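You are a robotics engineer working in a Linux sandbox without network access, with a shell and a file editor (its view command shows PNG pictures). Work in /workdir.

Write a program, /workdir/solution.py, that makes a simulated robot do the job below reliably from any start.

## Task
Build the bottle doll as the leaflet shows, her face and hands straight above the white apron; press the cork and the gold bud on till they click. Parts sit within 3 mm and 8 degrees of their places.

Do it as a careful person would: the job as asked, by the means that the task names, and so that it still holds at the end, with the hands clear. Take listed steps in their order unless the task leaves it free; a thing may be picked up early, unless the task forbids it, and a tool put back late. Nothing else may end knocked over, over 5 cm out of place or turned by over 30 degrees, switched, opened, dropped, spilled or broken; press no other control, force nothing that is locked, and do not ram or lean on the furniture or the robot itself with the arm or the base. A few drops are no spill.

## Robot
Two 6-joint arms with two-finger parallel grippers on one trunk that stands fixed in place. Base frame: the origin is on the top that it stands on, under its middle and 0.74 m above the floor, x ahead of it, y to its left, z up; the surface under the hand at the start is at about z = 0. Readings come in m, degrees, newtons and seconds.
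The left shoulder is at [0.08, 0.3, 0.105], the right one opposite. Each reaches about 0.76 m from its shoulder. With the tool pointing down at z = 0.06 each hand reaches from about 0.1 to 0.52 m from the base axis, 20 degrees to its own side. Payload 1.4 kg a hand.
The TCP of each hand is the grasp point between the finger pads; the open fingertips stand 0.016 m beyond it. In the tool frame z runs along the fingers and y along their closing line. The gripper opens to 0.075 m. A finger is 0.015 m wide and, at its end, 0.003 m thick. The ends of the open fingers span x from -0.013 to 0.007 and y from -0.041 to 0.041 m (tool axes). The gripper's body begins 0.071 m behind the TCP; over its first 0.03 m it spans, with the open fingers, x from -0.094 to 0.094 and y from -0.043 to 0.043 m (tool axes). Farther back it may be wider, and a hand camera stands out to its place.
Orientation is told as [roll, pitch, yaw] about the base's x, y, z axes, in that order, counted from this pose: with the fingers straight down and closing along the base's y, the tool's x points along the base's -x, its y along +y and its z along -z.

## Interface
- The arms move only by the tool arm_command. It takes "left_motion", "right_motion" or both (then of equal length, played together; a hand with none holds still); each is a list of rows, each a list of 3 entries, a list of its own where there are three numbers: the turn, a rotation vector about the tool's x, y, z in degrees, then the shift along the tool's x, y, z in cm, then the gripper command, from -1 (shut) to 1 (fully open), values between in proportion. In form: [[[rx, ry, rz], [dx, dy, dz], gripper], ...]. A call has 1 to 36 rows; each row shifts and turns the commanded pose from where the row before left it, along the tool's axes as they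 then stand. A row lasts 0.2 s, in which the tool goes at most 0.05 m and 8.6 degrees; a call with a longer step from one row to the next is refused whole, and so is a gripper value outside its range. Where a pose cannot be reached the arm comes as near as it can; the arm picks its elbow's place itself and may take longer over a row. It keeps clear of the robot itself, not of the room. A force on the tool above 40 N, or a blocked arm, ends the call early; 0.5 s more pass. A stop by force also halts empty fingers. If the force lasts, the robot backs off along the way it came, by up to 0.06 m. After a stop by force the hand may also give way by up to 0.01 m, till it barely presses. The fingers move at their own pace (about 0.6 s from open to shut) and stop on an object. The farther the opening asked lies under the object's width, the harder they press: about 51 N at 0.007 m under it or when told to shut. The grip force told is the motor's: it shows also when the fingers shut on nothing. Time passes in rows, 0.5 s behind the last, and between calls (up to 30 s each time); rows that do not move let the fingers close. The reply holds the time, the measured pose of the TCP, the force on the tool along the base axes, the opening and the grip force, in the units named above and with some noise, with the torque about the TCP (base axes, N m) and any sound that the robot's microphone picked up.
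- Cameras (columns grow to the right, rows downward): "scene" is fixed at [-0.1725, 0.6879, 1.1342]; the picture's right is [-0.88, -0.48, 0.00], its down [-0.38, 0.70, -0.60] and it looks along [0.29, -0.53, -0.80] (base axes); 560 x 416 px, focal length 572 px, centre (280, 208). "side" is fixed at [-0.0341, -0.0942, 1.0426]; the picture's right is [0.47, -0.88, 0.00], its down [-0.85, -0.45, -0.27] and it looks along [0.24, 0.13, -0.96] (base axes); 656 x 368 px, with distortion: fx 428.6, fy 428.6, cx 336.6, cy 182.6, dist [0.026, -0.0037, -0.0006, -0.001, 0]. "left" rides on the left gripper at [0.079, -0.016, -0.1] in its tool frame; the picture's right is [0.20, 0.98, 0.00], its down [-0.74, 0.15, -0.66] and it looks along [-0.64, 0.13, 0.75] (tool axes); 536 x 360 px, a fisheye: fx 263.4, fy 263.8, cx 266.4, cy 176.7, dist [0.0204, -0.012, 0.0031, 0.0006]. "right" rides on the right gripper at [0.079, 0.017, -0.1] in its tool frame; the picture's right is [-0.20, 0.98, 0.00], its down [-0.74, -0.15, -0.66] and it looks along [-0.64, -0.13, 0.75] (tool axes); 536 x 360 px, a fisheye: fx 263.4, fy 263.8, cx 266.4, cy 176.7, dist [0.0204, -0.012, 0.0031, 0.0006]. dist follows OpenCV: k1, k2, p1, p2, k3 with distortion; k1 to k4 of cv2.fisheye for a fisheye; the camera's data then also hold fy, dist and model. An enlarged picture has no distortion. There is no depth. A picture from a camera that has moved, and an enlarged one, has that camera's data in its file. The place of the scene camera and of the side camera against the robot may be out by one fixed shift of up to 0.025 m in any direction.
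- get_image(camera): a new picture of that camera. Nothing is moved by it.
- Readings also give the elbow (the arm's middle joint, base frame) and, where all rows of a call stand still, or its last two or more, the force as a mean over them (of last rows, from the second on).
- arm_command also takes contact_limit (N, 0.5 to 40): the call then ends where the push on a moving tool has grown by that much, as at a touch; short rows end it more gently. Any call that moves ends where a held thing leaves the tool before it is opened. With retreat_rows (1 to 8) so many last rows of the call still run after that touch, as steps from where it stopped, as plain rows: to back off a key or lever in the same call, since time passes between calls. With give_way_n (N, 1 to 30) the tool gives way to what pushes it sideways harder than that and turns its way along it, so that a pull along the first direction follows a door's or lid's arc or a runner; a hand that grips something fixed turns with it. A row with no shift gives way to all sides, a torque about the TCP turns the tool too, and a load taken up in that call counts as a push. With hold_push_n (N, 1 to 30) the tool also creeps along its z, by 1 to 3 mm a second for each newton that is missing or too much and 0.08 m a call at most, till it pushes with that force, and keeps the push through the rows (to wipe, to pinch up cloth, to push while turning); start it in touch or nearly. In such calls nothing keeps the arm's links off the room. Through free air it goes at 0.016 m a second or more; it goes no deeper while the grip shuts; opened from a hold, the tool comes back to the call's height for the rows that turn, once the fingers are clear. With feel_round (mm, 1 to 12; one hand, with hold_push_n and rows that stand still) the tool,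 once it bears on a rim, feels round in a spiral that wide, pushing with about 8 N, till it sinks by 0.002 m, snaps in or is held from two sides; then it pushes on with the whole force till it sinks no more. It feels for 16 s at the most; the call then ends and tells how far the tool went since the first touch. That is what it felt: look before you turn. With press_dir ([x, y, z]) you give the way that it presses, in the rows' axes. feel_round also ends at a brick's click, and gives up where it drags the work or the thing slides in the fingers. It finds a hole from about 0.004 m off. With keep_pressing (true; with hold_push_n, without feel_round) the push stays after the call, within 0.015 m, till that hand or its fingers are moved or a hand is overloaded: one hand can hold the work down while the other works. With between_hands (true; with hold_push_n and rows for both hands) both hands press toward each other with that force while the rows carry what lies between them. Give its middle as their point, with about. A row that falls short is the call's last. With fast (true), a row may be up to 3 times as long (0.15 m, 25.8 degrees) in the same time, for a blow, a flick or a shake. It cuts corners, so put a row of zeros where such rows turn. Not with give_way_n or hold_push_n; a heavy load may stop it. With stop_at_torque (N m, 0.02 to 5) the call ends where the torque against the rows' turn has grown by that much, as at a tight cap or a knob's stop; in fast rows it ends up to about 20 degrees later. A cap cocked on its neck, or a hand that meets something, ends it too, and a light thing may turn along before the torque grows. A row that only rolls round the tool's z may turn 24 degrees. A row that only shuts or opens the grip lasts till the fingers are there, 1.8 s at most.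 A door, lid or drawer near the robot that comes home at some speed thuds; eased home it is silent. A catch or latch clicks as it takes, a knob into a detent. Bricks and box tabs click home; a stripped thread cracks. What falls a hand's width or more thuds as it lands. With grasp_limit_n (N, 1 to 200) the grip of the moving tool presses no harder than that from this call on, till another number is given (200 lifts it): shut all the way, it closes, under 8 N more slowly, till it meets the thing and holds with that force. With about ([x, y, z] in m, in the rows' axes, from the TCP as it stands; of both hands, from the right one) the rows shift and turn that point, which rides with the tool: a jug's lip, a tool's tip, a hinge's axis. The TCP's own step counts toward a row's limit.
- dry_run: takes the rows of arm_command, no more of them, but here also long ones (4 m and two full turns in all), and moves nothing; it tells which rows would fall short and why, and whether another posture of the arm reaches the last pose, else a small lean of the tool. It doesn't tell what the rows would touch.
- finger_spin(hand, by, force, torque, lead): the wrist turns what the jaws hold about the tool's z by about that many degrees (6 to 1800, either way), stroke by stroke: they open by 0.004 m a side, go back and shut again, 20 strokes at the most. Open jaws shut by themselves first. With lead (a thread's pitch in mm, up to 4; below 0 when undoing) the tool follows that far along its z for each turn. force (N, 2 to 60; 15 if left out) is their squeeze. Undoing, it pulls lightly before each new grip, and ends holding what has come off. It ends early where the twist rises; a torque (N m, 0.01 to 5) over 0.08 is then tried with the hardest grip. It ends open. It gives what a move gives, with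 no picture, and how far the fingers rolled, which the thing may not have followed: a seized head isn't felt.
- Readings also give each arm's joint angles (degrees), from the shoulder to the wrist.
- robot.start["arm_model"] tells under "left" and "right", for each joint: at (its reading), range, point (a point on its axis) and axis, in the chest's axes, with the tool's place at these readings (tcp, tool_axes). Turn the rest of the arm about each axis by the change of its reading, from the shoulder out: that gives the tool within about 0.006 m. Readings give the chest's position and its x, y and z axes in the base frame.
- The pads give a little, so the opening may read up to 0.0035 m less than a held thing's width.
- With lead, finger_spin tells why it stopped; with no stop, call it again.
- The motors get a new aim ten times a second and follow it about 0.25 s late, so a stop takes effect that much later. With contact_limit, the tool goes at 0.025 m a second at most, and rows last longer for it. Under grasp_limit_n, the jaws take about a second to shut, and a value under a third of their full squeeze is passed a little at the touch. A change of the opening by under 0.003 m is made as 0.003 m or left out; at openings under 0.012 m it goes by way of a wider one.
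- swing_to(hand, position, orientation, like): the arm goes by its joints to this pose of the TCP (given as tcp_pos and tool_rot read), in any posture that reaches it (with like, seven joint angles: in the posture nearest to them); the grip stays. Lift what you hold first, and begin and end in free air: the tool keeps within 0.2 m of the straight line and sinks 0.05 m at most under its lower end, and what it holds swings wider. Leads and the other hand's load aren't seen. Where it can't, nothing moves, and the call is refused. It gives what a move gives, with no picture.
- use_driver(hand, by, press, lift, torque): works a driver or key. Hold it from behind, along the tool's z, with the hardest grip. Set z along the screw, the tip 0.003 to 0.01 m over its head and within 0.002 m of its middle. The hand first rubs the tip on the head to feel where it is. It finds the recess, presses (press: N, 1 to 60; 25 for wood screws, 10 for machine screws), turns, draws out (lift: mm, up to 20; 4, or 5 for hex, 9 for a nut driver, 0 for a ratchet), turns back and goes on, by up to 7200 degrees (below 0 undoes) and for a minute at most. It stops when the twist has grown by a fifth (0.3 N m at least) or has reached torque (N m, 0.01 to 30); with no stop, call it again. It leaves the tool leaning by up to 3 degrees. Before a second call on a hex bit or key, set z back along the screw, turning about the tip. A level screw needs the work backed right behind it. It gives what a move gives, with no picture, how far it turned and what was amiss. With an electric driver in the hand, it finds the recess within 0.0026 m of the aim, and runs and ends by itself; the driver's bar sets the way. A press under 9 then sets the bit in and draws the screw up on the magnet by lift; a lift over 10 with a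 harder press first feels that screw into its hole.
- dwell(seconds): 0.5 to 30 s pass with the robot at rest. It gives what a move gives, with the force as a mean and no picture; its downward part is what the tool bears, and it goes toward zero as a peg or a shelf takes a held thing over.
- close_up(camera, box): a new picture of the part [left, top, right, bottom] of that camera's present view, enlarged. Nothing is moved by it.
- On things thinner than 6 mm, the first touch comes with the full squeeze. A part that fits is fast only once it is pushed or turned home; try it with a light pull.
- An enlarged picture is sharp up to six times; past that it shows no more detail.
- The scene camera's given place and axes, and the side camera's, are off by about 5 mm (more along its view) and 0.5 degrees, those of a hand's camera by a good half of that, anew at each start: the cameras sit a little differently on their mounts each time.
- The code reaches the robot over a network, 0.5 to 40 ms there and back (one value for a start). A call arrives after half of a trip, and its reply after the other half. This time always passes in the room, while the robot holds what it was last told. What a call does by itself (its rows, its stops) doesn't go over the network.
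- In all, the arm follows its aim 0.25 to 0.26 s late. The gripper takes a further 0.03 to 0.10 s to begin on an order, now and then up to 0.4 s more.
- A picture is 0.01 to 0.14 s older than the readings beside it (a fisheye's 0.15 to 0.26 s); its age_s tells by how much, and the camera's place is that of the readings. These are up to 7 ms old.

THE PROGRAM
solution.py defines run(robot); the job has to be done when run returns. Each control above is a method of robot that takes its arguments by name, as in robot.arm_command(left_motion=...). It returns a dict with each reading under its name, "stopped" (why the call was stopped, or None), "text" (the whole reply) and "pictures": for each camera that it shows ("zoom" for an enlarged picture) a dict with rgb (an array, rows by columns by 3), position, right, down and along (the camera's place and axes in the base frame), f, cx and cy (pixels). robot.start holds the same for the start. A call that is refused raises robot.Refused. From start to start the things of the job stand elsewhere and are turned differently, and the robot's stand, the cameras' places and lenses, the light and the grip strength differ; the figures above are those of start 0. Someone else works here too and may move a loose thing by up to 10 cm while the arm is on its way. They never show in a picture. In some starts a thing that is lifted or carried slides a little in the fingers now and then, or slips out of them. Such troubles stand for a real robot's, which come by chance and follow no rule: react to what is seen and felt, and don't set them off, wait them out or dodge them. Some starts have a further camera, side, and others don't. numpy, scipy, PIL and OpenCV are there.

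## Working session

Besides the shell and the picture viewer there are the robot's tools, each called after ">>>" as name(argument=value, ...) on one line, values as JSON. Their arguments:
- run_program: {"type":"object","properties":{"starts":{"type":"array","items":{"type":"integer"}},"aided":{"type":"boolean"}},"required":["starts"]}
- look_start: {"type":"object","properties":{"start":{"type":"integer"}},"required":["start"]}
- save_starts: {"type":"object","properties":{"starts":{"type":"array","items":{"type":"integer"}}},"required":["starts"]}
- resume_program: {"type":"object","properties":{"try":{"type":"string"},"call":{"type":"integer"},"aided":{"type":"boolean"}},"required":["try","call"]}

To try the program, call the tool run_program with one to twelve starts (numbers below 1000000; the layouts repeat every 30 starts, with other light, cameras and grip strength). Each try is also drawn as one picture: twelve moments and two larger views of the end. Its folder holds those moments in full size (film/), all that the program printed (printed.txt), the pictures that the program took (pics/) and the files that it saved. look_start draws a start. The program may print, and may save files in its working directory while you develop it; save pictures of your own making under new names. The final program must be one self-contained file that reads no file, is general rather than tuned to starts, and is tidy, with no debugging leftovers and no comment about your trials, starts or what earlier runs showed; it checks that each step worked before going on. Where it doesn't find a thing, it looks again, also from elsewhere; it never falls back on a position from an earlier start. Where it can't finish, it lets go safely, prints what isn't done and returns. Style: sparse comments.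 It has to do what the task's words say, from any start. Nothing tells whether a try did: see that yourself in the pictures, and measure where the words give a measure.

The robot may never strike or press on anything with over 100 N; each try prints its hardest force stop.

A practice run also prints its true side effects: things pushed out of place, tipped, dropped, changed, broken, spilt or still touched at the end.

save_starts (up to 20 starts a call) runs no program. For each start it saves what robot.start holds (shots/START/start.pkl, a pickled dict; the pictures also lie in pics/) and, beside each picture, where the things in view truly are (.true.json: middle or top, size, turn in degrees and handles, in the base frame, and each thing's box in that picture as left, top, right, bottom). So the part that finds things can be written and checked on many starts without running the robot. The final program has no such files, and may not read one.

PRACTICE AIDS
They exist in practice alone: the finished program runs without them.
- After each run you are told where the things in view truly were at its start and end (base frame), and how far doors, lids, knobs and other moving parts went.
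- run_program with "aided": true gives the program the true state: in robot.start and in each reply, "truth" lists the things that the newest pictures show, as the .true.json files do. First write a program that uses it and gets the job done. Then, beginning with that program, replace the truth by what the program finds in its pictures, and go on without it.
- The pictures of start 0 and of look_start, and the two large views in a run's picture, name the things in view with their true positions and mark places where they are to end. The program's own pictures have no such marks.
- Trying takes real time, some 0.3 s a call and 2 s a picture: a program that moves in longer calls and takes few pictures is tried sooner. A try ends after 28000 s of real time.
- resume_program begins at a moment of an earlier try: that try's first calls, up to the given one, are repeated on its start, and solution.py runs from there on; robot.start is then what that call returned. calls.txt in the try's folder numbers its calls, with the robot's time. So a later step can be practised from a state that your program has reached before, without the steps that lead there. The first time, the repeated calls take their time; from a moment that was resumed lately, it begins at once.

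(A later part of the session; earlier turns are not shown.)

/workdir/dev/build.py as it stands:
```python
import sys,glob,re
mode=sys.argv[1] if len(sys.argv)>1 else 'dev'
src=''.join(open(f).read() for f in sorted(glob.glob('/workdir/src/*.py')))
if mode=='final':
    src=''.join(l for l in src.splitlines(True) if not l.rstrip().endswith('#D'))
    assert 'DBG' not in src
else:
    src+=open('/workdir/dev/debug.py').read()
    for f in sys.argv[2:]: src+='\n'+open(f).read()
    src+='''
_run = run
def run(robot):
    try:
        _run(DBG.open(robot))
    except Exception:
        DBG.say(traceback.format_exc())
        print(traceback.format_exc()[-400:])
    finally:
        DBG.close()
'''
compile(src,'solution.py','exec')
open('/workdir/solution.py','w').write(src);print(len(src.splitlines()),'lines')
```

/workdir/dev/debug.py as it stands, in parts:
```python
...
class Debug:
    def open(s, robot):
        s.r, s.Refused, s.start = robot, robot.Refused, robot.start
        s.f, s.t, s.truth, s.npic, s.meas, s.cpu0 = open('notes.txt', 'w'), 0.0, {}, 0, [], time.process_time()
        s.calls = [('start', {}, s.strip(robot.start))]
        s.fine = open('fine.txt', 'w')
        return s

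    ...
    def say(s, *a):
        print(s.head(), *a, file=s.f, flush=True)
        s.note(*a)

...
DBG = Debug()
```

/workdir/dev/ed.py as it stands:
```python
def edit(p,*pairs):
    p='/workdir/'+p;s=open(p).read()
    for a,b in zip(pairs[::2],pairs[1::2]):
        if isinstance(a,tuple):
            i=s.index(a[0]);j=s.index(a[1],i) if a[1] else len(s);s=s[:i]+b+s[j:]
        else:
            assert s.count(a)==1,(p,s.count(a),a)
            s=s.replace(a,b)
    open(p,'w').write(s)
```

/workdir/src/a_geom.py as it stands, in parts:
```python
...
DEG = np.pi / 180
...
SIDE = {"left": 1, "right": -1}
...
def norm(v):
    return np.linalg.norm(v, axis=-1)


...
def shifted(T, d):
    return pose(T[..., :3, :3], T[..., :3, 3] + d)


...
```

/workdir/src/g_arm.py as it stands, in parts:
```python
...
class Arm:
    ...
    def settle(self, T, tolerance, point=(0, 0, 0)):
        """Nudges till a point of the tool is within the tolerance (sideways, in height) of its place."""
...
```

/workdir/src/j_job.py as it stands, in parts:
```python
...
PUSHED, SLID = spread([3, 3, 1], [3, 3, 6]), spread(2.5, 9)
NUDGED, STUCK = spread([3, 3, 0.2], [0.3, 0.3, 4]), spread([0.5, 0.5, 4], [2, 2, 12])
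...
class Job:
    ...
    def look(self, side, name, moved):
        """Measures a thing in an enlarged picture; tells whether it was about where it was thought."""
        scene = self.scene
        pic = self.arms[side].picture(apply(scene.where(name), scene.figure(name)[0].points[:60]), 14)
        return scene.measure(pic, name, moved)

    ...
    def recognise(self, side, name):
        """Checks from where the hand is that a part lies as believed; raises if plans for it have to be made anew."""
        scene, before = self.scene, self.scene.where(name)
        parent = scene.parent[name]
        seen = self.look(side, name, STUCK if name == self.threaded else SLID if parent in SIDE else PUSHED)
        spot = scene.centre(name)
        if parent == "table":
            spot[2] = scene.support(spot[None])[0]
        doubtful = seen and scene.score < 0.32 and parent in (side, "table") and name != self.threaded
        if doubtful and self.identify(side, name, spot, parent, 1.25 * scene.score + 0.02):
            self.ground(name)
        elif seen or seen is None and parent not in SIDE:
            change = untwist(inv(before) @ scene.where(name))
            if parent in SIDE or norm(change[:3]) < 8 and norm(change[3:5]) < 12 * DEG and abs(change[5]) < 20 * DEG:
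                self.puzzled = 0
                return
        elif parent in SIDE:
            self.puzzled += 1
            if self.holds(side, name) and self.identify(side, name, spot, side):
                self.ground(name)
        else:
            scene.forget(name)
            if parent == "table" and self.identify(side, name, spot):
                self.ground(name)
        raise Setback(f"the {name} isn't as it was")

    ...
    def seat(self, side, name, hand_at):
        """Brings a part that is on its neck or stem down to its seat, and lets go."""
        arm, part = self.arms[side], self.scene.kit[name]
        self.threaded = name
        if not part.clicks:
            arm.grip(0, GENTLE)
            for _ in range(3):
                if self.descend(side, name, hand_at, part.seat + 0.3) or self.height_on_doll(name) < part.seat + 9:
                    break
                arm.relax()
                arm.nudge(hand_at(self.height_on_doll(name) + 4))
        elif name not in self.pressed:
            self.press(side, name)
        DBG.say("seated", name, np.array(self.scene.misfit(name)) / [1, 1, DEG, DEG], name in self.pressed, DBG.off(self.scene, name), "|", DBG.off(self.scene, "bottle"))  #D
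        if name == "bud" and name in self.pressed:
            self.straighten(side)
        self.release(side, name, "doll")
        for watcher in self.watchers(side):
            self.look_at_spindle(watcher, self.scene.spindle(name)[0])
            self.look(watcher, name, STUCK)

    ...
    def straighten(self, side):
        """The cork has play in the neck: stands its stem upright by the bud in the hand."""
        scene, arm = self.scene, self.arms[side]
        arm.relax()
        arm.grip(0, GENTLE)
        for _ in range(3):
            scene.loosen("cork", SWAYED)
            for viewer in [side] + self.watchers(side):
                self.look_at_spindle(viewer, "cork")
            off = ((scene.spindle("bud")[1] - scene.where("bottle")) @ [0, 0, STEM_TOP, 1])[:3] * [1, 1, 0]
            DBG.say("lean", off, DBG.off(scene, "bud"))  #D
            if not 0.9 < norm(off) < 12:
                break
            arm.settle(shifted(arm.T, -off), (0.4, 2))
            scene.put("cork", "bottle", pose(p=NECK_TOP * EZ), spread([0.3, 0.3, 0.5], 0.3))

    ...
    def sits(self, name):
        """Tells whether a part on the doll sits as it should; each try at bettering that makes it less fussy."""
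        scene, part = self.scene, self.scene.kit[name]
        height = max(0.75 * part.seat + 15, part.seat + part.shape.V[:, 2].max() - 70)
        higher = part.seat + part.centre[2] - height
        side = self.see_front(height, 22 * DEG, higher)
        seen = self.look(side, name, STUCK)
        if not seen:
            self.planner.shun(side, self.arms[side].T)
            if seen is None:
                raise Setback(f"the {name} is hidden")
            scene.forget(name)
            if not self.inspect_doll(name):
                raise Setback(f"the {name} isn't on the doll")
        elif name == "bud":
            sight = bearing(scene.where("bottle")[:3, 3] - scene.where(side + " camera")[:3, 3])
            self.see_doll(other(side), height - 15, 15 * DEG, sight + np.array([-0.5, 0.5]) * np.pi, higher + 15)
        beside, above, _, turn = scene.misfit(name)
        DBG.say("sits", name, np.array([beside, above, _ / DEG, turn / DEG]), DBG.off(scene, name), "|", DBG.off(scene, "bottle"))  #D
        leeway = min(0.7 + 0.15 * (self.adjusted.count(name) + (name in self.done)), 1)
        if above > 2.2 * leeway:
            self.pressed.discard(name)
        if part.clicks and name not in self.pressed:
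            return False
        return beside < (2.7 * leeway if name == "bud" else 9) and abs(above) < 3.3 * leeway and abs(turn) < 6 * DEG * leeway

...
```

```bash
cd /workdir; cp -r src /tmp/src_026; python3 - <<'EOF'
exec(open('/workdir/dev/ed.py').read())
edit('src/j_job.py',
'''        self.threaded = name
        self.recognise(side, name)
        if name not in self.pressed:''',
'''        self.threaded = name
        self.look(side, name, STUCK)
        if name not in self.pressed:''',
'''        """The cork has play in the neck: stands its stem upright by the bud in the hand."""
        scene, arm = self.scene, self.arms[side]
''',
'''        """The cork has play in the neck: sets its stem upright by the bud, and a little past, as it springs back."""
        scene, arm, past = self.scene, self.arms[side], None
''',
'''            if not 0.9 < norm(off) < 12:
                break
            arm.settle(shifted(arm.T, -off), (0.4, 2))''',
'''            past = off * 1.5 / max(norm(off), 6) if past is None else past
            if not 0.8 < norm(off + past) < 15:
                break
            arm.settle(shifted(arm.T, -off - past), (0.4, 2))''',
'''        return beside < (2.7 * leeway if name == "bud" else 9) and abs(above) < 3.3 * leeway and abs(turn) < 6 * DEG * leeway''',
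'''        room = min(1.8 + 0.25 * self.adjusted.count(name), 2.7) if name == "bud" else 9
        return beside < room and abs(above) < 3.3 * leeway and abs(turn) < 6 * DEG * leeway''',
'''        seen = self.look(side, name, STUCK if name == self.threaded else SLID if parent in SIDE else PUSHED)''',
'''        seen = self.look(side, name, SLID if parent in SIDE else PUSHED)''',
'''        doubtful = seen and scene.score < 0.32 and parent in (side, "table") and name != self.threaded
''',
'''        doubtful = seen and scene.score < 0.32 and parent in (side, "table")
''')
EOF
grep -n "threaded" src/*.py
cat > /tmp/force.py <<'EOF'
_sits, _straighten = Job.sits, Job.straighten
def sits(self, name):
    ok = _sits(self, name)
    odd = int(abs(DBG.start['left_tcp_pos'][2]) * 1e4) % 3
    if ok and name not in self.adjusted and (name == 'bud' or name == ('head', 'bodice', None)[odd] and name in self.done):
        DBG.say('FORCED', name)
        return False
    return ok
def straighten(self, side):
    if 'bud' in self.adjusted or int(abs(DBG.start['right_tcp_pos'][2]) * 1e4) % 2:
        _straighten(self, side)
    else:
        DBG.say('SKIPPED straighten')
Job.sits, Job.straighten = sits, straighten
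EOF
python3 dev/build.py dev /tmp/force.py; cat dev/fk.sh; cat src/g_arm.py
```

```text
src/j_job.py:19:        self.searches, self.puzzled, self.trouble, self.threaded = 0, 0, None, None
src/j_job.py:397:        self.threaded = name
src/j_job.py:435:            self.threaded = None
src/j_job.py:467:        self.threaded = None
src/j_job.py:483:        self.threaded = name
src/j_job.py:593:                if name == self.threaded or rise > -5 and not self.holds(side, name):
2794 lines
#!/bin/bash
cd /workdir; export OMP_NUM_THREADS=1 OPENBLAS_NUM_THREADS=1
timeout 570 python3 dev/fake.py - $1 > /tmp/f0.txt 2>&1 &
timeout 570 python3 dev/fake.py - $2 > /tmp/f1.txt 2>&1; wait; cat /tmp/f0.txt /tmp/f1.txt | cut -c1-300 | uniq -f2 | head -70


# ---------------------------------------------------------------- moving

FIRM, GENTLE = 200, 5


class Setback(Exception):
    """A step didn't go as planned; the job takes stock and tries again."""


class GiveUp(Exception):
    """The job can't be finished."""


def shortened(way, free):
    """The stops after the first that are left when every stop that can be skipped is skipped."""
    if len(way) == 1:
        return []
    last = next(i for i in range(len(way) - 1, 0, -1) if i == 1 or free(way[0], way[i]))
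    return [way[last]] + shortened(way[last:], free)


def row_steps(poses):
    """Twists that lead through the poses, none longer than a row may be."""
    for A, B in zip(poses, poses[1:]):
        whole = untwist(inv(A) @ B)
        way = blend(A, B, np.linspace(0, 1, 2 + int(max(norm(whole[:3]) / 49, norm(whole[3:]) / (8.5 * DEG)))))
        yield from untwist(inv(way[:-1]) @ way[1:])


class Arm:
    """One arm. Poses given to it are true ones; aim is the reading that it is sent to while it exerts force."""

    def __init__(self, robot, scene, side):
        self.robot, self.scene, self.side = robot, scene, side
        self.aim = self.told = scene.read[side]
        self.opening, self.squeeze, self.force, self.adrift = 75.0, FIRM, np.zeros(3), False
        self.gain, self.clicked, self.sag, self.blocked = np.ones(3, np.float32), False, 0.0, []

    @property
    def T(self):
        return self.scene.where(self.side)

    def reading_for(self, T):
        return forward(self.scene.joints_for(self.side, T), self.side)

    def commands(self, aims, forces):
        return forward(pushing(inverse(aims, self.side), self.side, forces), self.side)

    def send(self, aims, rest=0, force=None, **options):
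        before, self.force = self.force, self.force if force is None else force
        told = self.commands(np.array(aims), np.linspace(before, self.force, len(aims) + 1)[1:])
        told = np.array([self.told, *told, *[told[-1]] * rest])
        rows = [[(d[3:] / DEG).tolist(), (d[:3] / 10).tolist(), self.opening / 37.5 - 1] for d in row_steps(told)]
        for first in range(0, len(rows), 36):
            try:
                reply = self.robot.arm_command(**{self.side + "_motion": rows[first:first + 36]}, **options)
            except self.robot.Refused as refusal:
                self.start_afresh(True)
                raise Setback(f"a move was refused: {refusal}")
            self.scene.note(reply)
            self.clicked |= any(sound in str(reply.get("heard")) for sound in ("click", "snap"))
            trouble = reply["stopped"] or next((key for key in reply if "out of reach" in key or "leant" in key), None)
            if trouble:
                self.start_afresh(True)
                raise Setback(f"the {self.side} arm stopped: {trouble}")
        self.aim, self.told = aims[-1], told[-1]

    def start_afresh(self, adrift):
        """Takes the arm to be told to stay where it is; if adrift, that is taken up again in free air."""
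        self.aim, self.adrift = self.scene.read[self.side], adrift
        self.force = self.force * (not adrift)
        self.told = self.commands(self.aim, self.force)

    def exert(self, newtons):
        """Has the tool pull up, or push down, with that force where it is."""
        if newtons != self.force[2]:
            self.send([self.aim] * int(1 + abs(newtons - self.force[2]) / 3), 1, newtons * EZ)

    def bear_down(self, newtons):
        """Pushes straight down from where the tool has got to."""
        self.send([self.scene.read[self.side]] * 2, 2, -newtons * EZ)

    def can_bear(self, newtons):
        q = self.scene.joints(self.side)
        asked = pushing(q, self.side, -newtons * EZ)
        return slack_of(asked) > 0 and np.abs(asked - q).max() < 22 * DEG

    def follow(self, dense, speed, rest):
        """Runs along closely spaced aims, easing in and out."""
        steps = untwist(inv(dense[:-1]) @ dense[1:])
        effort = np.r_[0, np.cumsum(np.maximum(norm(steps[:, :3]) / speed, norm(steps[:, 3:]) / (7.5 * DEG)) + 1e-9)]
        count = int(effort[-1]) + 1 + 2 * (effort[-1] > 1.5)
        pace = np.minimum(1, np.minimum(np.arange(1, count + 1), np.arange(count, 0, -1)) / 2.5)
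        pace = pace if pace.sum() >= effort[-1] else np.ones(count)
        at = np.interp(np.cumsum(pace) / pace.sum() * effort[-1], effort, np.arange(len(dense)))
        i = np.minimum(at.astype(int), len(steps) - 1)
        self.send(dense[i] @ twist(steps[i] * (at - i)[:, None]), rest)

    def glide(self, T, speed=14, rest=1):
        self.follow(blend(self.aim, self.reading_for(T), np.linspace(0, 1, 12)), speed, rest)

    def nudge(self, T, speed=5, gain=1.0):
        """Moves the aim by as much as the hand is off T, so that friction and sag drop out."""
        lag = untwist(inv(self.scene.read[self.side]) @ self.aim)
        lag = lag / np.maximum(np.repeat(norm(lag.reshape(2, 3)), 3) / spread(8, 1.2), 1)
        step = gain * untwist(inv(self.scene.read[self.side]) @ self.reading_for(T))
        aim = self.scene.read[self.side] @ twist(step) @ twist(lag)
        self.follow(blend(self.aim, aim, np.linspace(0, 1, 4)), speed, 1)
        if abs((self.T - T)[2, 3]) < 1.2:
            self.sag = np.clip(self.lag()[2], 0, 7)

    def lag(self):
        return (self.aim - self.scene.read[self.side])[:3, 3]

    def settle(self, T, tolerance, point=(0, 0, 0)):
        """Nudges till a point of the tool is within the tolerance (sideways, in height) of its place."""
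        for _ in range(5):
            off = (apply(T, [point]) - apply(self.T, [point]))[0]
            near = norm(off[:2]) < tolerance[0] and abs(off[2]) < tolerance[1]
            if near and norm(untwist(inv(self.T) @ T)[3:]) < 0.9 * DEG or norm(self.lag()) > 7:
                break
            self.nudge(T, 3, 0.85)

    def relax(self):
        """Stops pushing on what the hand touches."""
        self.exert(0)
        self.follow(blend(self.aim, shifted(self.scene.read[self.side], self.sag * EZ), np.linspace(0, 1, 4)), 5, 1)

    def grip(self, opening, squeeze=FIRM):
        opening, options = float(np.clip(opening, 0, 75)), {"grasp_limit_n": squeeze} if squeeze != self.squeeze else {}
        if opening != self.opening or options:
            self.opening, self.squeeze = opening, squeeze
            self.send([self.aim], 2, **options)

    def route(self, goal):
        """Joint-space waypoints to the goal that keep clear of everything, or None."""
        scene, side = self.scene, self.side
        balls = np.vstack([scene.thing_balls(side), scene.arm_balls(other(side))])
        start, end = scene.joints(side), scene.joints_for(side, goal)
        ends = np.array([self.T, goal])
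        tight = scene.clearance(side, ends, scene.gap[side], balls)

        def free(a, b):
            q = a + np.outer(np.linspace(0, 1, 4 + int(np.abs(b - a).max() / (1.8 * DEG))), b - a)
            T = scene.truly(side, q)
            away = norm(T[:, None, :3, 3] - ends[:, :3, 3])
            needed = np.minimum(14, (tight - 2 + 0.12 * away).min(1))
            slack = slack_of(q)
            if slack.min() < min(0, slack[0], slack[-1]) or any(norm(q - posture).min() < 9 * DEG for posture in self.blocked):
                return False
            return (scene.clearance(side, T, scene.gap[side], balls) >= needed).all()

        if free(start, end):
            return [end]
        rng, trees = np.random.default_rng(0), ([[start]], [[end]])
        for k in range(120):
            tree, facing = trees[k % 2], trees[1 - k % 2]
            path = tree[-1 if rng.random() < 0.5 else rng.integers(len(tree))]
            q = path[-1] + rng.normal(0, 14 * DEG, (60, 6)) * rng.uniform(0.2, 1.2, (60, 1))
            q = q[scene.slack(side, q) > 4 * DEG]
            T = scene.truly(side, q)
            merit = scene.clearance(side, T, scene.gap[side], balls) + 0.12 * np.minimum(T[:, 2, 3], 300)
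            merit -= 14 * norm(q - facing[0][0]) + 10 * norm(q - path[-1])
            step = next((q[i] for i in np.argsort(-merit)[:3] if free(path[-1], q[i])), None)
            if step is not None:
                tree.append(path + [step])
                for rest in (facing[0], facing[-1], min(facing, key=lambda branch: norm(branch[-1] - step))):
                    if free(step, rest[-1]):
                        return shortened((tree[-1] + rest[::-1])[::-1 if k % 2 else 1], free)
        return None

    def travel(self, way):
        for q in way:
            start = inverse(self.aim, self.side)
            dense = forward(start + np.outer(np.linspace(0, 1, 60), q - start), self.side)
            try:
                self.follow(dense, 30 if self.scene.carried(self.side) else 40, int(q is way[-1]))
            except Setback:
                now = self.scene.joints(self.side)
                self.blocked = self.blocked[-2:] + [now + 10 * DEG * unit(q - now)] * bool(norm(q - now) > 20 * DEG)
                raise
        self.sag = 0.0
        if self.adrift:
            self.start_afresh(False)

    def picture(self, points=None, margin=0.0):
        """A new picture from this hand: the whole view, or enlarged around the points."""
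        if points is None:
            data = self.robot.get_image(camera=self.side)["pictures"][self.side]
        else:
            whole = Picture(self.robot.start["pictures"][self.side], self.side)
            X = apply(inv(self.scene.where(self.side + " camera")), points)
            uv, pad = whole.project(X), (margin * whole.f[0] / norm(X))[:, None]
            low, high = (uv - pad).min(0), (uv + pad).max(0)
            half = int(np.clip((high - low).max() / 2, 45, whole.size.min() / 2 - 1))
            u, v = np.clip((low + high) / 2, half, whole.size - half).astype(int).tolist()
            data = self.robot.close_up(camera=self.side, box=[u - half, v - half, u + half, v + half])["pictures"]["zoom"]
        pic = Picture(data, self.side)
        pic.gain, pic.reply = self.gain, self.scene.reply
        pic.number = DBG.npic  #D
        return pic
```

>>> run_program(starts=[330,323,335,336,337,338], aided=true)

```text
start 330: the program ran to its end; ended at 910 s after 647 calls; force stops 0; side effects: none; picture: runs/027_start330/film.png
truly, at the start (base frame, m): dress bottle middle [0.411, -0.005, 0.065], turned -15.0 degrees; yarn sash middle [0.28, 0.348, 0.023], turned 83.0 degrees; bodice middle [0.286, 0.26, 0.032], turned -72.0 degrees; pearl necklace middle [0.375, 0.337, 0.023], turned 83.0 degrees; doll head middle [0.195, -0.159, 0.036], turned 27.0 degrees; yarn pad middle [0.365, -0.385, 0.004], turned 71.0 degrees; large water pot middle [0.415, -0.133, 0.014], turned -117.0 degrees; small water pot middle [0.165, -0.306, 0.029], turned 40.0 degrees; long-stemmed cork middle [0.399, 0.242, 0.066], turned 84.0 degrees; gold bud middle [0.267, -0.249, 0.029], turned 86.0 degrees; bodice board middle [0.339, 0.296,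 0.009], turned -97.0 degrees; bead board middle [0.272, -0.249, 0.014], turned -94.0 degrees; doll leaflet middle [0.591, -0.031, 0.133], turned -89.0 degrees; yellow t-shirt middle [0.533, 0.619, 0.032], its own corners (two of the hem, then the upper outer ends) [[0.454, 0.615, 0.001], [0.526, 0.623, 0.001], [0.582, 0.521, 0.001], [0.478, 0.696, 0.001]], the middle of its top edge [0.617, 0.596, 0.005], 21% lying open
truly, at the end (base frame, m): dress bottle middle [0.304, -0.001, 0.065], turned -49.0 degrees; yarn sash middle [0.305, -0.001, 0.085], turned 49.0 degrees; bodice middle [0.301, -0.004, 0.105], turned -49.0 degrees; pearl necklace middle [0.305, -0.001, 0.123], turned 15.0 degrees; doll head middle [0.309, 0.003, 0.154], turned -49.0 degrees; yarn pad middle [0.304, -0.001, 0.176], turned 122.0 degrees; large water pot middle [0.304, -0.001, 0.194], turned -96.0 degrees; small water pot middle [0.304, -0.001, 0.219], turned -24.0 degrees; long-stemmed cork middle [0.304, -0.001, 0.178], turned -22.0 degrees; gold bud middle [0.304, -0.001, 0.242], turned 161.0 degrees; bodice board middle [0.339, 0.296, 0.009], turned -97.0 degrees; bead board middle [0.272, -0.249, 0.014], turned -94.0 degrees; yellow t-shirt middle [0.533, 0.619, 0.032], its own corners (two of the hem, then the upper outer ends) [[0.454, 0.615, 0.001], [0.526, 0.623, 0.001], [0.582, 0.521, 0.001], [0.478, 0.696, 0.001]], the middle of its top edge [0.617, 0.596, 0.005], 21% lying open
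Setback: the bottle isn't as it was.
The cork has clicked home.
The bud has clicked home.
The doll is built.

start 323: the program ran to its end; ended at 796 s after 572 calls; force stops 0; side effects: none; picture: runs/027_start323/film.png
truly, at the start (base frame, m): dress bottle middle [0.319, 0.023, 0.065], turned -145.0 degrees; yarn sash middle [0.248, 0.34, 0.023], turned 96.0 degrees; bodice middle [0.274, 0.256, 0.032], turned -59.0 degrees; pearl necklace middle [0.343, 0.351, 0.023], turned 96.0 degrees; doll head middle [0.413, -0.306, 0.036], turned 142.0 degrees; yarn pad middle [0.407, -0.228, 0.022], turned -126.0 degrees; large water pot middle [0.256, -0.302, 0.032], turned 169.0 degrees; small water pot middle [0.475, -0.19, 0.011], turned 118.0 degrees; long-stemmed cork middle [0.387, 0.265, 0.066], turned 96.0 degrees; gold bud middle [0.329, -0.206, 0.029], turned 89.0 degrees; bodice board middle [0.318, 0.303, 0.009], turned -84.0 degrees; bead board middle [0.334, -0.206, 0.014], turned -91.0 degrees; doll leaflet middle [0.589, 0.085, 0.133], turned -90.0 degrees; yellow t-shirt middle [0.533, 0.619, 0.032], its own corners (two of the hem, then the upper outer ends) [[0.454, 0.615, 0.001], [0.526, 0.623, 0.001], [0.582, 0.521, 0.001], [0.478, 0.696, 0.001]], the middle of its top edge [0.617, 0.596, 0.005], 21% lying open
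truly, at the end (base frame, m): dress bottle middle [0.307, 0.0, 0.065], turned -48.0 degrees; yarn sash middle [0.307, 0.0, 0.085], turned 77.0 degrees; bodice middle [0.304, -0.003, 0.105], turned -47.0 degrees; pearl necklace middle [0.307, 0.0, 0.123], turned 31.0 degrees; doll head middle [0.311, 0.005, 0.154], turned -47.0 degrees; yarn pad middle [0.307, 0.0, 0.176], turned -73.0 degrees; large water pot middle [0.306, 0.0, 0.194], turned 177.0 degrees; small water pot middle [0.307, 0.0, 0.219], turned -156.0 degrees; long-stemmed cork middle [0.307, 0.0, 0.178], turned 100.0 degrees; gold bud middle [0.307, 0.0, 0.242], turned 155.0 degrees; bodice board middle [0.318, 0.303, 0.009], turned -84.0 degrees; bead board middle [0.334, -0.206, 0.014], turned -91.0 degrees; yellow t-shirt middle [0.533, 0.619, 0.032], its own corners (two of the hem, then the upper outer ends) [[0.454, 0.615, 0.001], [0.526, 0.623, 0.001], [0.582, 0.521, 0.001], [0.478, 0.696, 0.001]], the middle of its top edge [0.617, 0.596, 0.005], 21% lying open; doll leaflet middle [0.589, 0.085, 0.133], turned -90.0 degrees
The cork has clicked home.
The bud has clicked home.
The doll is built.

start 335: the program ran to its end; ended at 868 s after 615 calls; force stops 0; side effects: none; picture: runs/027_start335/film.png
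truly, at the start (base frame, m): dress bottle middle [0.284, -0.019, 0.065], turned -69.0 degrees; yarn sash middle [0.275, 0.336, 0.023], turned 95.0 degrees; bodice middle [0.298, 0.251, 0.032], turned -60.0 degrees; pearl necklace middle [0.369, 0.345, 0.023], turned 95.0 degrees; doll head middle [0.475, -0.145, 0.017], turned 140.0 degrees; yarn pad middle [0.273, -0.291, 0.022], turned 3.0 degrees; large water pot middle [0.399, -0.286, 0.032], turned -74.0 degrees; small water pot middle [0.288, -0.173, 0.029], turned -113.0 degrees; long-stemmed cork middle [0.412, 0.258, 0.066], turned 95.0 degrees; gold bud middle [0.295, -0.244, 0.029], turned 116.0 degrees; bodice board middle [0.343, 0.297, 0.009], turned -85.0 degrees; bead board middle [0.299, -0.242, 0.014], turned -64.0 degrees; doll leaflet middle [0.605, 0.042, 0.133], turned -94.0 degrees; yellow t-shirt middle [0.533, 0.619, 0.032], its own corners (two of the hem, then the upper outer ends) [[0.454, 0.615, 0.001], [0.526, 0.623, 0.001], [0.582, 0.521, 0.001], [0.478, 0.696, 0.001]], the middle of its top edge [0.617, 0.596, 0.005], 21% lying open
truly, at the end (base frame, m): dress bottle middle [0.284, -0.019, 0.065], turned -71.0 degrees; yarn sash middle [0.284, -0.019, 0.085], turned -7.0 degrees; bodice middle [0.28, -0.02, 0.105], turned -70.0 degrees; pearl necklace middle [0.285, -0.019, 0.123], turned 24.0 degrees; doll head middle [0.291, -0.017, 0.154], turned -72.0 degrees; yarn pad middle [0.285, -0.019, 0.176], turned 9.0 degrees; large water pot middle [0.284, -0.019, 0.194], turned -24.0 degrees; small water pot middle [0.284, -0.02, 0.219], turned -103.0 degrees; long-stemmed cork middle [0.284, -0.019, 0.178], turned 78.0 degrees; gold bud middle [0.284, -0.02, 0.242], turned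 150.0 degrees; bodice board middle [0.343, 0.297, 0.009], turned -85.0 degrees; bead board middle [0.299, -0.242, 0.014], turned -64.0 degrees; yellow t-shirt middle [0.533, 0.619, 0.032], its own corners (two of the hem, then the upper outer ends) [[0.454, 0.615, 0.001], [0.526, 0.623, 0.001], [0.582, 0.521, 0.001], [0.478, 0.696, 0.001]], the middle of its top edge [0.617, 0.596, 0.005], 21% lying open
Setback: the cork sticks.
The cork has clicked home.
Setback: the head isn't as it was.
The bud has clicked home.
The doll is built.

start 336: the program ran to its end; ended at 904 s after 651 calls; force stops 0; side effects: none; picture: runs/027_start336/film.png
truly, at the start (base frame, m): dress bottle middle [0.274, 0.034, 0.065], turned 159.0 degrees; yarn sash middle [0.279, 0.239, 0.023], turned 96.0 degrees; bodice middle [0.304, 0.154, 0.032], turned -59.0 degrees; pearl necklace middle [0.373, 0.249, 0.023], turned 96.0 degrees; doll head middle [0.491, -0.171, 0.017], turned 142.0 degrees; yarn pad middle [0.291, -0.369, 0.022], turned 77.0 degrees; large water pot middle [0.201, -0.221, 0.032], turned 139.0 degrees; small water pot middle [0.214, -0.335, 0.029], turned 84.0 degrees; long-stemmed cork middle [0.417, 0.163, 0.066], turned 96.0 degrees; gold bud middle [0.288, -0.289, 0.029], turned 101.0 degrees; bodice board middle [0.348, 0.201, 0.009], turned -84.0 degrees; bead board middle [0.293, -0.288, 0.014], turned -79.0 degrees; yellow t-shirt middle [0.533, 0.519, 0.032], its own corners (two of the hem, then the upper outer ends) [[0.454, 0.515, 0.001], [0.526, 0.523, 0.001], [0.582, 0.421, 0.001], [0.478, 0.596, 0.001]], the middle of its top edge [0.617, 0.496, 0.005], 21% lying open; doll leaflet middle [0.602, -0.036, 0.133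], turned -88.0 degrees
truly, at the end (base frame, m): dress bottle middle [0.31, 0.0, 0.065], turned -56.0 degrees; yarn sash middle [0.31, 0.0, 0.085], turned 32.0 degrees; bodice middle [0.307, -0.003, 0.105], turned -55.0 degrees; pearl necklace middle [0.31, -0.001, 0.123], turned 50.0 degrees; doll head middle [0.315, 0.003, 0.154], turned -55.0 degrees; yarn pad middle [0.31, -0.001, 0.176], turned 175.0 degrees; large water pot middle [0.309, -0.001, 0.194], turned -138.0 degrees; small water pot middle [0.309, -0.001, 0.219], turned -150.0 degrees; long-stemmed cork middle [0.309, 0.0, 0.179], turned 42.0 degrees; gold bud middle [0.309, -0.001, 0.242], turned -142.0 degrees; bead board middle [0.293, -0.288, 0.014], turned -79.0 degrees; bodice board middle [0.348, 0.201, 0.009], turned -84.0 degrees; yellow t-shirt middle [0.533, 0.519, 0.032], its own corners (two of the hem, then the upper outer ends) [[0.454, 0.515, 0.001], [0.526, 0.523, 0.001], [0.582, 0.421, 0.001], [0.478, 0.596, 0.001]], the middle of its top edge [0.617, 0.496, 0.005], 21% lying open
Setback: the sash isn't as it was.
The cork has clicked home.
Setback: the head isn't as it was.
The bud has clicked home.
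Setback: the bodice can't be gripped on the doll.
The doll is built.

start 337: the program ran to its end; ended at 916 s after 647 calls; force stops 0; side effects: none; picture: runs/027_start337/film.png
truly, at the start (base frame, m): dress bottle middle [0.345, 0.07, 0.065], turned 105.0 degrees; yarn sash middle [0.31, 0.307, 0.023], turned 86.0 degrees; bodice middle [0.321, 0.219, 0.032], turned -69.0 degrees; pearl necklace middle [0.405, 0.301, 0.023], turned 86.0 degrees; doll head middle [0.288, -0.122, 0.036], turned 45.0 degrees; yarn pad middle [0.247, -0.304, 0.014], turned 165.0 degrees; large water pot middle [0.169, -0.226, 0.032], turned 82.0 degrees; small water pot middle [0.381, -0.231, 0.029], turned 84.0 degrees; long-stemmed cork middle [0.434, 0.209, 0.066], turned 86.0 degrees; gold bud middle [0.264, -0.198, 0.029], turned 88.0 degrees; bodice board middle [0.372, 0.258, 0.009], turned -94.0 degrees; bead board middle [0.269, -0.198, 0.014], turned -92.0 degrees; yellow t-shirt middle [0.583, 0.569, 0.032], its own corners (two of the hem, then the upper outer ends) [[0.504, 0.565, 0.001], [0.576, 0.573, 0.001], [0.632, 0.471, 0.001], [0.528, 0.646, 0.001]], the middle of its top edge [0.667, 0.546, 0.005], 21% lying open; doll leaflet middle [0.641, 0.044, 0.133], turned -94.0 degrees
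truly, at the end (base frame, m): dress bottle middle [0.309, 0.001, 0.065], turned -44.0 degrees; yarn sash middle [0.309, 0.0, 0.085], turned 35.0 degrees; bodice middle [0.306, -0.002, 0.105], turned -43.0 degrees; pearl necklace middle [0.309, 0.001, 0.123], turned 31.0 degrees; doll head middle [0.314, 0.005, 0.154], turned -44.0 degrees; yarn pad middle [0.31, 0.0, 0.176], turned -70.0 degrees; large water pot middle [0.31, 0.0, 0.194], turned 159.0 degrees; small water pot middle [0.31, 0.0, 0.219], turned 104.0 degrees; long-stemmed cork middle [0.309, 0.0, 0.178], turned 23.0 degrees; gold bud middle [0.31, 0.0, 0.243], turned 69.0 degrees; bodice board middle [0.372, 0.258, 0.009], turned -94.0 degrees; bead board middle [0.269, -0.198, 0.014], turned -92.0 degrees; yellow t-shirt middle [0.583, 0.569, 0.032], its own corners (two of the hem, then the upper outer ends) [[0.504, 0.565, 0.001], [0.576, 0.573, 0.001], [0.632, 0.471, 0.001], [0.528, 0.646, 0.001]], the middle of its top edge [0.667, 0.546, 0.005], 21% lying open
Setback: the cork sticks.
The cork has clicked home.
The bud has clicked home.
Setback: the bodice can't be gripped on the doll.
The doll is built.

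start 338: the program ran to its end; ended at 908 s after 650 calls; force stops 0; side effects: none; picture: runs/027_start338/film.png
truly, at the start (base frame, m): dress bottle middle [0.41, -0.004, 0.065], turned 177.0 degrees; yarn sash middle [0.326, 0.287, 0.023], turned 97.0 degrees; bodice middle [0.353, 0.203, 0.032], turned -58.0 degrees; pearl necklace middle [0.42, 0.299, 0.023], turned 97.0 degrees; doll head middle [0.231, -0.112, 0.016], turned 84.0 degrees; yarn pad middle [0.49, -0.273, 0.004], turned -128.0 degrees; large water pot middle [0.437, -0.217, 0.032], turned -81.0 degrees; small water pot middle [0.345, -0.133, 0.011], turned -134.0 degrees; long-stemmed cork middle [0.466, 0.214, 0.066], turned 97.0 degrees; gold bud middle [0.335, -0.25, 0.029], turned 95.0 degrees; bodice board middle [0.396, 0.251, 0.009], turned -83.0 degrees; bead board middle [0.34, -0.25, 0.014], turned -85.0 degrees; yellow t-shirt middle [0.583, 0.569, 0.032], its own corners (two of the hem, then the upper outer ends) [[0.504, 0.565, 0.001], [0.576, 0.573, 0.001], [0.632, 0.471, 0.001], [0.528, 0.646, 0.001]], the middle of its top edge [0.667, 0.546, 0.005], 21% lying open; doll leaflet middle [0.657, 0.022, 0.133], turned -88.0 degrees
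truly, at the end (base frame, m): dress bottle middle [0.309, -0.003, 0.065], turned -57.0 degrees; yarn sash middle [0.309, -0.003, 0.085], turned 48.0 degrees; bodice middle [0.306, -0.005, 0.105], turned -57.0 degrees; pearl necklace middle [0.309, -0.003, 0.123], turned 46.0 degrees; doll head middle [0.315, 0.0, 0.154], turned -56.0 degrees; yarn pad middle [0.31, -0.003, 0.176], turned -92.0 degrees; large water pot middle [0.31, -0.004, 0.194], turned -45.0 degrees; small water pot middle [0.31, -0.003, 0.219], turned -172.0 degrees; long-stemmed cork middle [0.31, -0.003, 0.178], turned 10.0 degrees; gold bud middle [0.31, -0.003, 0.242], turned -171.0 degrees; bead board middle [0.34, -0.25, 0.014], turned -85.0 degrees; bodice board middle [0.396, 0.251, 0.009], turned -83.0 degrees; yellow t-shirt middle [0.583, 0.569, 0.032], its own corners (two of the hem, then the upper outer ends) [[0.504, 0.565, 0.001], [0.576, 0.573, 0.001], [0.632, 0.471, 0.001], [0.528, 0.646, 0.001]], the middle of its top edge [0.667, 0.546, 0.005], 21% lying open
The cork has clicked home.
Setback: the head isn't as it was.
The bud has clicked home.
Setback: the bodice can't be gripped on the doll.
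The doll is built.
```

```bash
cd /workdir; cp /tmp/solution_final_026.py solution.py; for s in 330 323 335 336 337 338; do echo == $s; grep -h "lean \[\|FORCED\|SKIPPED\|sits bud\|seated bud\|SETBACK\|CRASH" runs/027_start$s/notes.txt | grep -v "grasp" | cut -c1-190; done
```

```text
== 330
[75 157s c53] SETBACK the bottle isn't as it was
[559 783s c126] seated bud [ 1.  -1.6  0.4 -0. ] True off[ 1.8  0.8 -2.3] tilt 0.1/0 | off[ 2.3  2.3 -0.2] tilt 0.4/0 dyaw 0.2
[564 786s c127] lean [ 0.3  0.  -0. ] off[ 1.3  2.5 -0.9] tilt 0.7/0
[579 804s c133] sits bud [ 0.4 -0.1  0.1 -0. ] off[ 2.1  1.9 -0.8] tilt 0.4/0 | off[ 2.9  2.7 -0.3] tilt 0.4/0 dyaw 0.5
[579 804s c133] FORCED bud
[588 827s c143] seated bud [ 0.4 -0.   0.2 -0. ] True off[ 2.2  2.  -0.8] tilt 0.6/0 | off[ 3.   2.7 -0.3] tilt 0.4/0 dyaw 0.5
[591 830s c144] lean [-0.1 -0.5 -0. ] off[ 2.1  2.  -0.9] tilt 0.6/0
[604 846s c147] sits bud [ 0.3  0.   0.1 -0. ] off[ 2.1  1.8 -0.8] tilt 0.5/0 | off[ 3.2  2.6 -0.3] tilt 0.4/0 dyaw -0.0
[608 849s c149] FORCED head
[645 902s c167] sits bud [ 0.5 -0.2  0.2 -0. ] off[ 2.5  1.7 -0.9] tilt 0.3/0 | off[ 3.4  2.3 -0.3] tilt 0.5/0 dyaw -0.3
== 323
[505 707s c119] seated bud [ 1.6 -1.4  0.3 -0. ] True off[ 0.7 -0.2 -2. ] tilt 0.4/0 | off[ 0.4  1.1 -0.1] tilt 0.5/0 dyaw 0.8
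[505 707s c119] SKIPPED straighten
[521 725s c123] sits bud [0.6 0.1 0.2 0. ] off[ 0.2  0.4 -0.5] tilt 0.3/0 | off[ 0.8  1.2 -0.1] tilt 0.5/0 dyaw 0.9
[521 725s c123] FORCED bud
[533 748s c131] seated bud [ 0.9 -0.2  0.7  0. ] True off[ 0.4  0.8 -0.8] tilt 0.8/0 | off[ 0.8  1.3 -0.1] tilt 0.5/0 dyaw 0.9
[536 751s c132] lean [ 0.8 -0.5  0. ] off[ 0.7  1.1 -0.8] tilt 0.9/0
[542 756s c133] lean [0.3 0.1 0. ] off[ 0.1  1.4 -0.9] tilt 0.8/0
[555 774s c136] sits bud [ 0.1  0.2  0.2 -0. ] off[-0.6  0.3 -0.5] tilt 0.7/0 | off[ 0.8  1.1 -0.1] tilt 0.5/0 dyaw -0.0
[570 789s c145] sits bud [ 0.3  0.   0.1 -0. ] off[-0.5  0.3 -0.6] tilt 0.5/0 | off[ 0.9  1.1 -0.1] tilt 0.6/0 dyaw 0.1
== 335
[227 341s c77] SETBACK the cork sticks
[294 437s c89] SETBACK the head isn't as it was
[518 725s c129] seated bud [ 4.  -1.5  0.9 -0. ] True off[-1.9  0.3 -2. ] tilt 0.5/1 | off[-1.2  1.7 -0. ] tilt 0.4/0 dyaw 0.5
[518 725s c129] SKIPPED straighten
[535 744s c134] sits bud [2.  0.3 1.  0. ] off[-2.7  0.7 -0.3] tilt 1.1/1 | off[-1.7  1.1 -0.1] tilt 0.3/0 dyaw 0.7
[544 766s c144] seated bud [2.1 0.2 1.  0. ] True off[-2.4  0.7 -0.4] tilt 1.0/1 | off[-1.8  1.  -0.1] tilt 0.3/0 dyaw 0.8
[547 769s c144] lean [ 1.1 -0.8  0. ] off[-2.7  0.3 -0.4] tilt 1.2/1
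[553 774s c145] lean [-0.2  0.3  0. ] off[-3.1  0.3 -0.3] tilt 1.2/1
[567 796s c150] sits bud [ 2.   0.1  1.  -0. ] off[-2.5  0.4 -0.5] tilt 1.1/1 | off[-1.6  0.5 -0.1] tilt 0.3/0 dyaw -0.0
[582 810s c157] sits bud [ 2.2 -0.   1.1 -0. ] off[-2.5  0.8 -0.7] tilt 1.1/1 | off[-1.7  0.9 -0.2] tilt 0.4/0 dyaw 0.1
[591 832s c165] seated bud [ 2.2 -0.   1.1  0. ] True off[-4.4  0.8 -0.7] tilt 1.0/2 | off[-1.7  0.9 -0.2] tilt 0.4/0 dyaw 2.1
[594 834s c166] lean [ 2.7 -3.4  0. ] off[-4.6  1.2 -0.6] tilt 1.0/1
[599 839s c167] lean [-0.7  1.1  0. ] off[-3.7  1.2 -0.3] tilt 1.1/0
[613 860s c170] sits bud [ 0.9 -0.1  0.5 -0. ] off[-1.4  0.2 -0.8] tilt 0.6/0 | off[-1.1 -0.1 -0.2] tilt 0.3/0 dyaw -0.4
== 336
[89 178s c54] SETBACK the sash isn't as it was
[316 466s c90] SETBACK the head isn't as it was
[564 788s c129] seated bud [ 2.8 -2.1  1.5 -0. ] True off[ 1.5 -2.8 -2.6] tilt 1.2/1 | off[ 0.5 -0.  -0.1] tilt 0.3/0 dyaw 0.6
[569 791s c130] lean [ 1.5 -0.1  0. ] off[ 0.7 -1.  -0.6] tilt 0.8/1
[576 797s c131] lean [ 0.  -0.6  0. ] off[ 0.4 -1.  -0.6] tilt 0.5/0
[591 814s c136] sits bud [ 0.5  0.1  0.2 -0. ] off[ 0.5 -0.6 -0.5] tilt 0.4/0 | off[ 0.9  0.4 -0.1] tilt 0.3/0 dyaw 0.0
[591 814s c136] FORCED bud
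[605 842s c146] seated bud [ 2.   1.5  3.9 -0. ] True off[-1.4  3.1  0.9] tilt 4.0/3 | off[ 1.   1.1 -0.1] tilt 0.3/1 dyaw 0.0
[608 844s c147] lean [ 4.3 -5.5 -0. ] off[-1.5  3.1  0.5] tilt 4.0/2
[614 850s c148] lean [-1.8  1.2  0. ] off[-1.1  3.2  0.2] tilt 4.1/1
[617 852s c148] lean [-0.9  1.7  0. ] off[-1.2  3.3 -0.1] tilt 4.2/1
[630 869s c152] sits bud [0.6 0.4 0.7 0. ] off[ 0.9  0.1 -0.3] tilt 1.0/0 | off[ 1.3  0.1 -0.1] tilt 0.3/0 dyaw 1.2
[638 875s c155] FORCED bodice
[638 875s c168] SETBACK the bodice can't be gripped on the doll
[649 897s c173] sits bud [0.4 0.3 0.6 0. ] off[ 0.9 -0.2 -0.4] tilt 1.0/0 | off[ 1.4 -0.2 -0.1] tilt 0.5/0 dyaw 1.1
== 337
[264 406s c84] SETBACK the cork sticks
[573 803s c135] seated bud [ 7.4 -2.4  6.4  0. ] True off[ 4.   2.1 -3. ] tilt 6.9/1 | off[ 1.8  0.9 -0.1] tilt 0.6/0 dyaw 0.2
[573 803s c135] SKIPPED straighten
[589 821s c141] sits bud [ 2.3 -0.1  1.1  0. ] off[ 1.1 -0.4 -0.8] tilt 0.5/1 | off[ 1.8  0.9 -0.2] tilt 0.5/0 dyaw 0.1
[598 844s c151] seated bud [3.2 0.8 0.8 0. ] True off[ 1.2 -0.1 -0.8] tilt 0.2/0 | off[ 1.8 -0.1 -0.2] tilt 0.5/0 dyaw 1.1
[601 846s c151] lean [1.2 1.7 0. ] off[ 1.3  0.3 -0.8] tilt 0.4/1
[607 852s c152] lean [ 0.5 -0.8 -0. ] off[ 1.5  0.5 -0.6] tilt 0.1/1
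[613 857s c152] lean [ 0.1 -1.  -0. ] off[ 1.7  0.3 -0.5] tilt 0.1/1
[626 874s c156] sits bud [0.9 1.2 0.4 0. ] off[ 0.4  0.1 -0.5] tilt 0.4/0 | off[ 1.6  0.2 -0.2] tilt 0.5/0 dyaw 0.6
[634 881s c160] FORCED bodice
[634 881s c177] SETBACK the bodice can't be gripped on the doll
[645 908s c183] sits bud [1.1 1.1 0.5 0. ] off[ 0.3 -0.  -0.5] tilt 0.4/0 | off[ 1.6  0.3 -0.2] tilt 0.7/0 dyaw 0.5
== 338
[303 469s c107] SETBACK the head isn't as it was
[561 790s c147] seated bud [ 4.2 -1.2  2.7 -0. ] True off[ 1.   0.  -1.8] tilt 2.4/2 | off[ 0.3  1.6 -0.1] tilt 0.3/0 dyaw -0.5
[566 794s c148] lean [ 2.4 -2.8  0. ] off[ 0.6  1.4 -0.4] tilt 2.2/2
[573 800s c149] lean [0.6 0.8 0. ] off[ 0.7  1.6 -0.3] tilt 1.9/1
[576 802s c150] lean [0.4 1.  0. ] off[ 0.5  1.9 -0.4] tilt 1.9/1
[591 819s c155] sits bud [1.7 0.3 0.8 0. ] off[ 0.4  1.3 -0.3] tilt 0.6/1 | off[ 1.1  1.9 -0.1] tilt 0.3/0 dyaw -0.1
[591 819s c155] FORCED bud
[601 839s c163] seated bud [ 1.9  0.2  0.5 -0. ] True off[ 0.6  1.2 -0.4] tilt 0.6/1 | off[ 1.1  1.9 -0.1] tilt 0.3/0 dyaw -0.1
[604 842s c163] lean [ 1.9 -0.3  0. ] off[-0.   1.   0.2] tilt 0.6/1
[610 847s c164] lean [-0.5 -0.8  0. ] off[-0.4  1.7  0.1] tilt 0.7/0
[616 852s c165] lean [-0.  -0.2  0. ] off[ 0.   1.7 -0.2] tilt 0.5/0
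[629 868s c168] sits bud [1.3 0.2 0.6 0. ] off[ 1.1  1.1 -0.4] tilt 0.4/0 | off[ 1.2  1.6 -0.1] tilt 0.3/0 dyaw -0.4
[637 874s c172] FORCED bodice
[637 874s c188] SETBACK the bodice can't be gripped on the doll
[648 900s c195] sits bud [1.8 0.2 0.7 0. ] off[ 0.8  1.6 -0.3] tilt 0.4/0 | off[ 0.9  1.8 -0.1] tilt 0.4/0 dyaw -0.4
```

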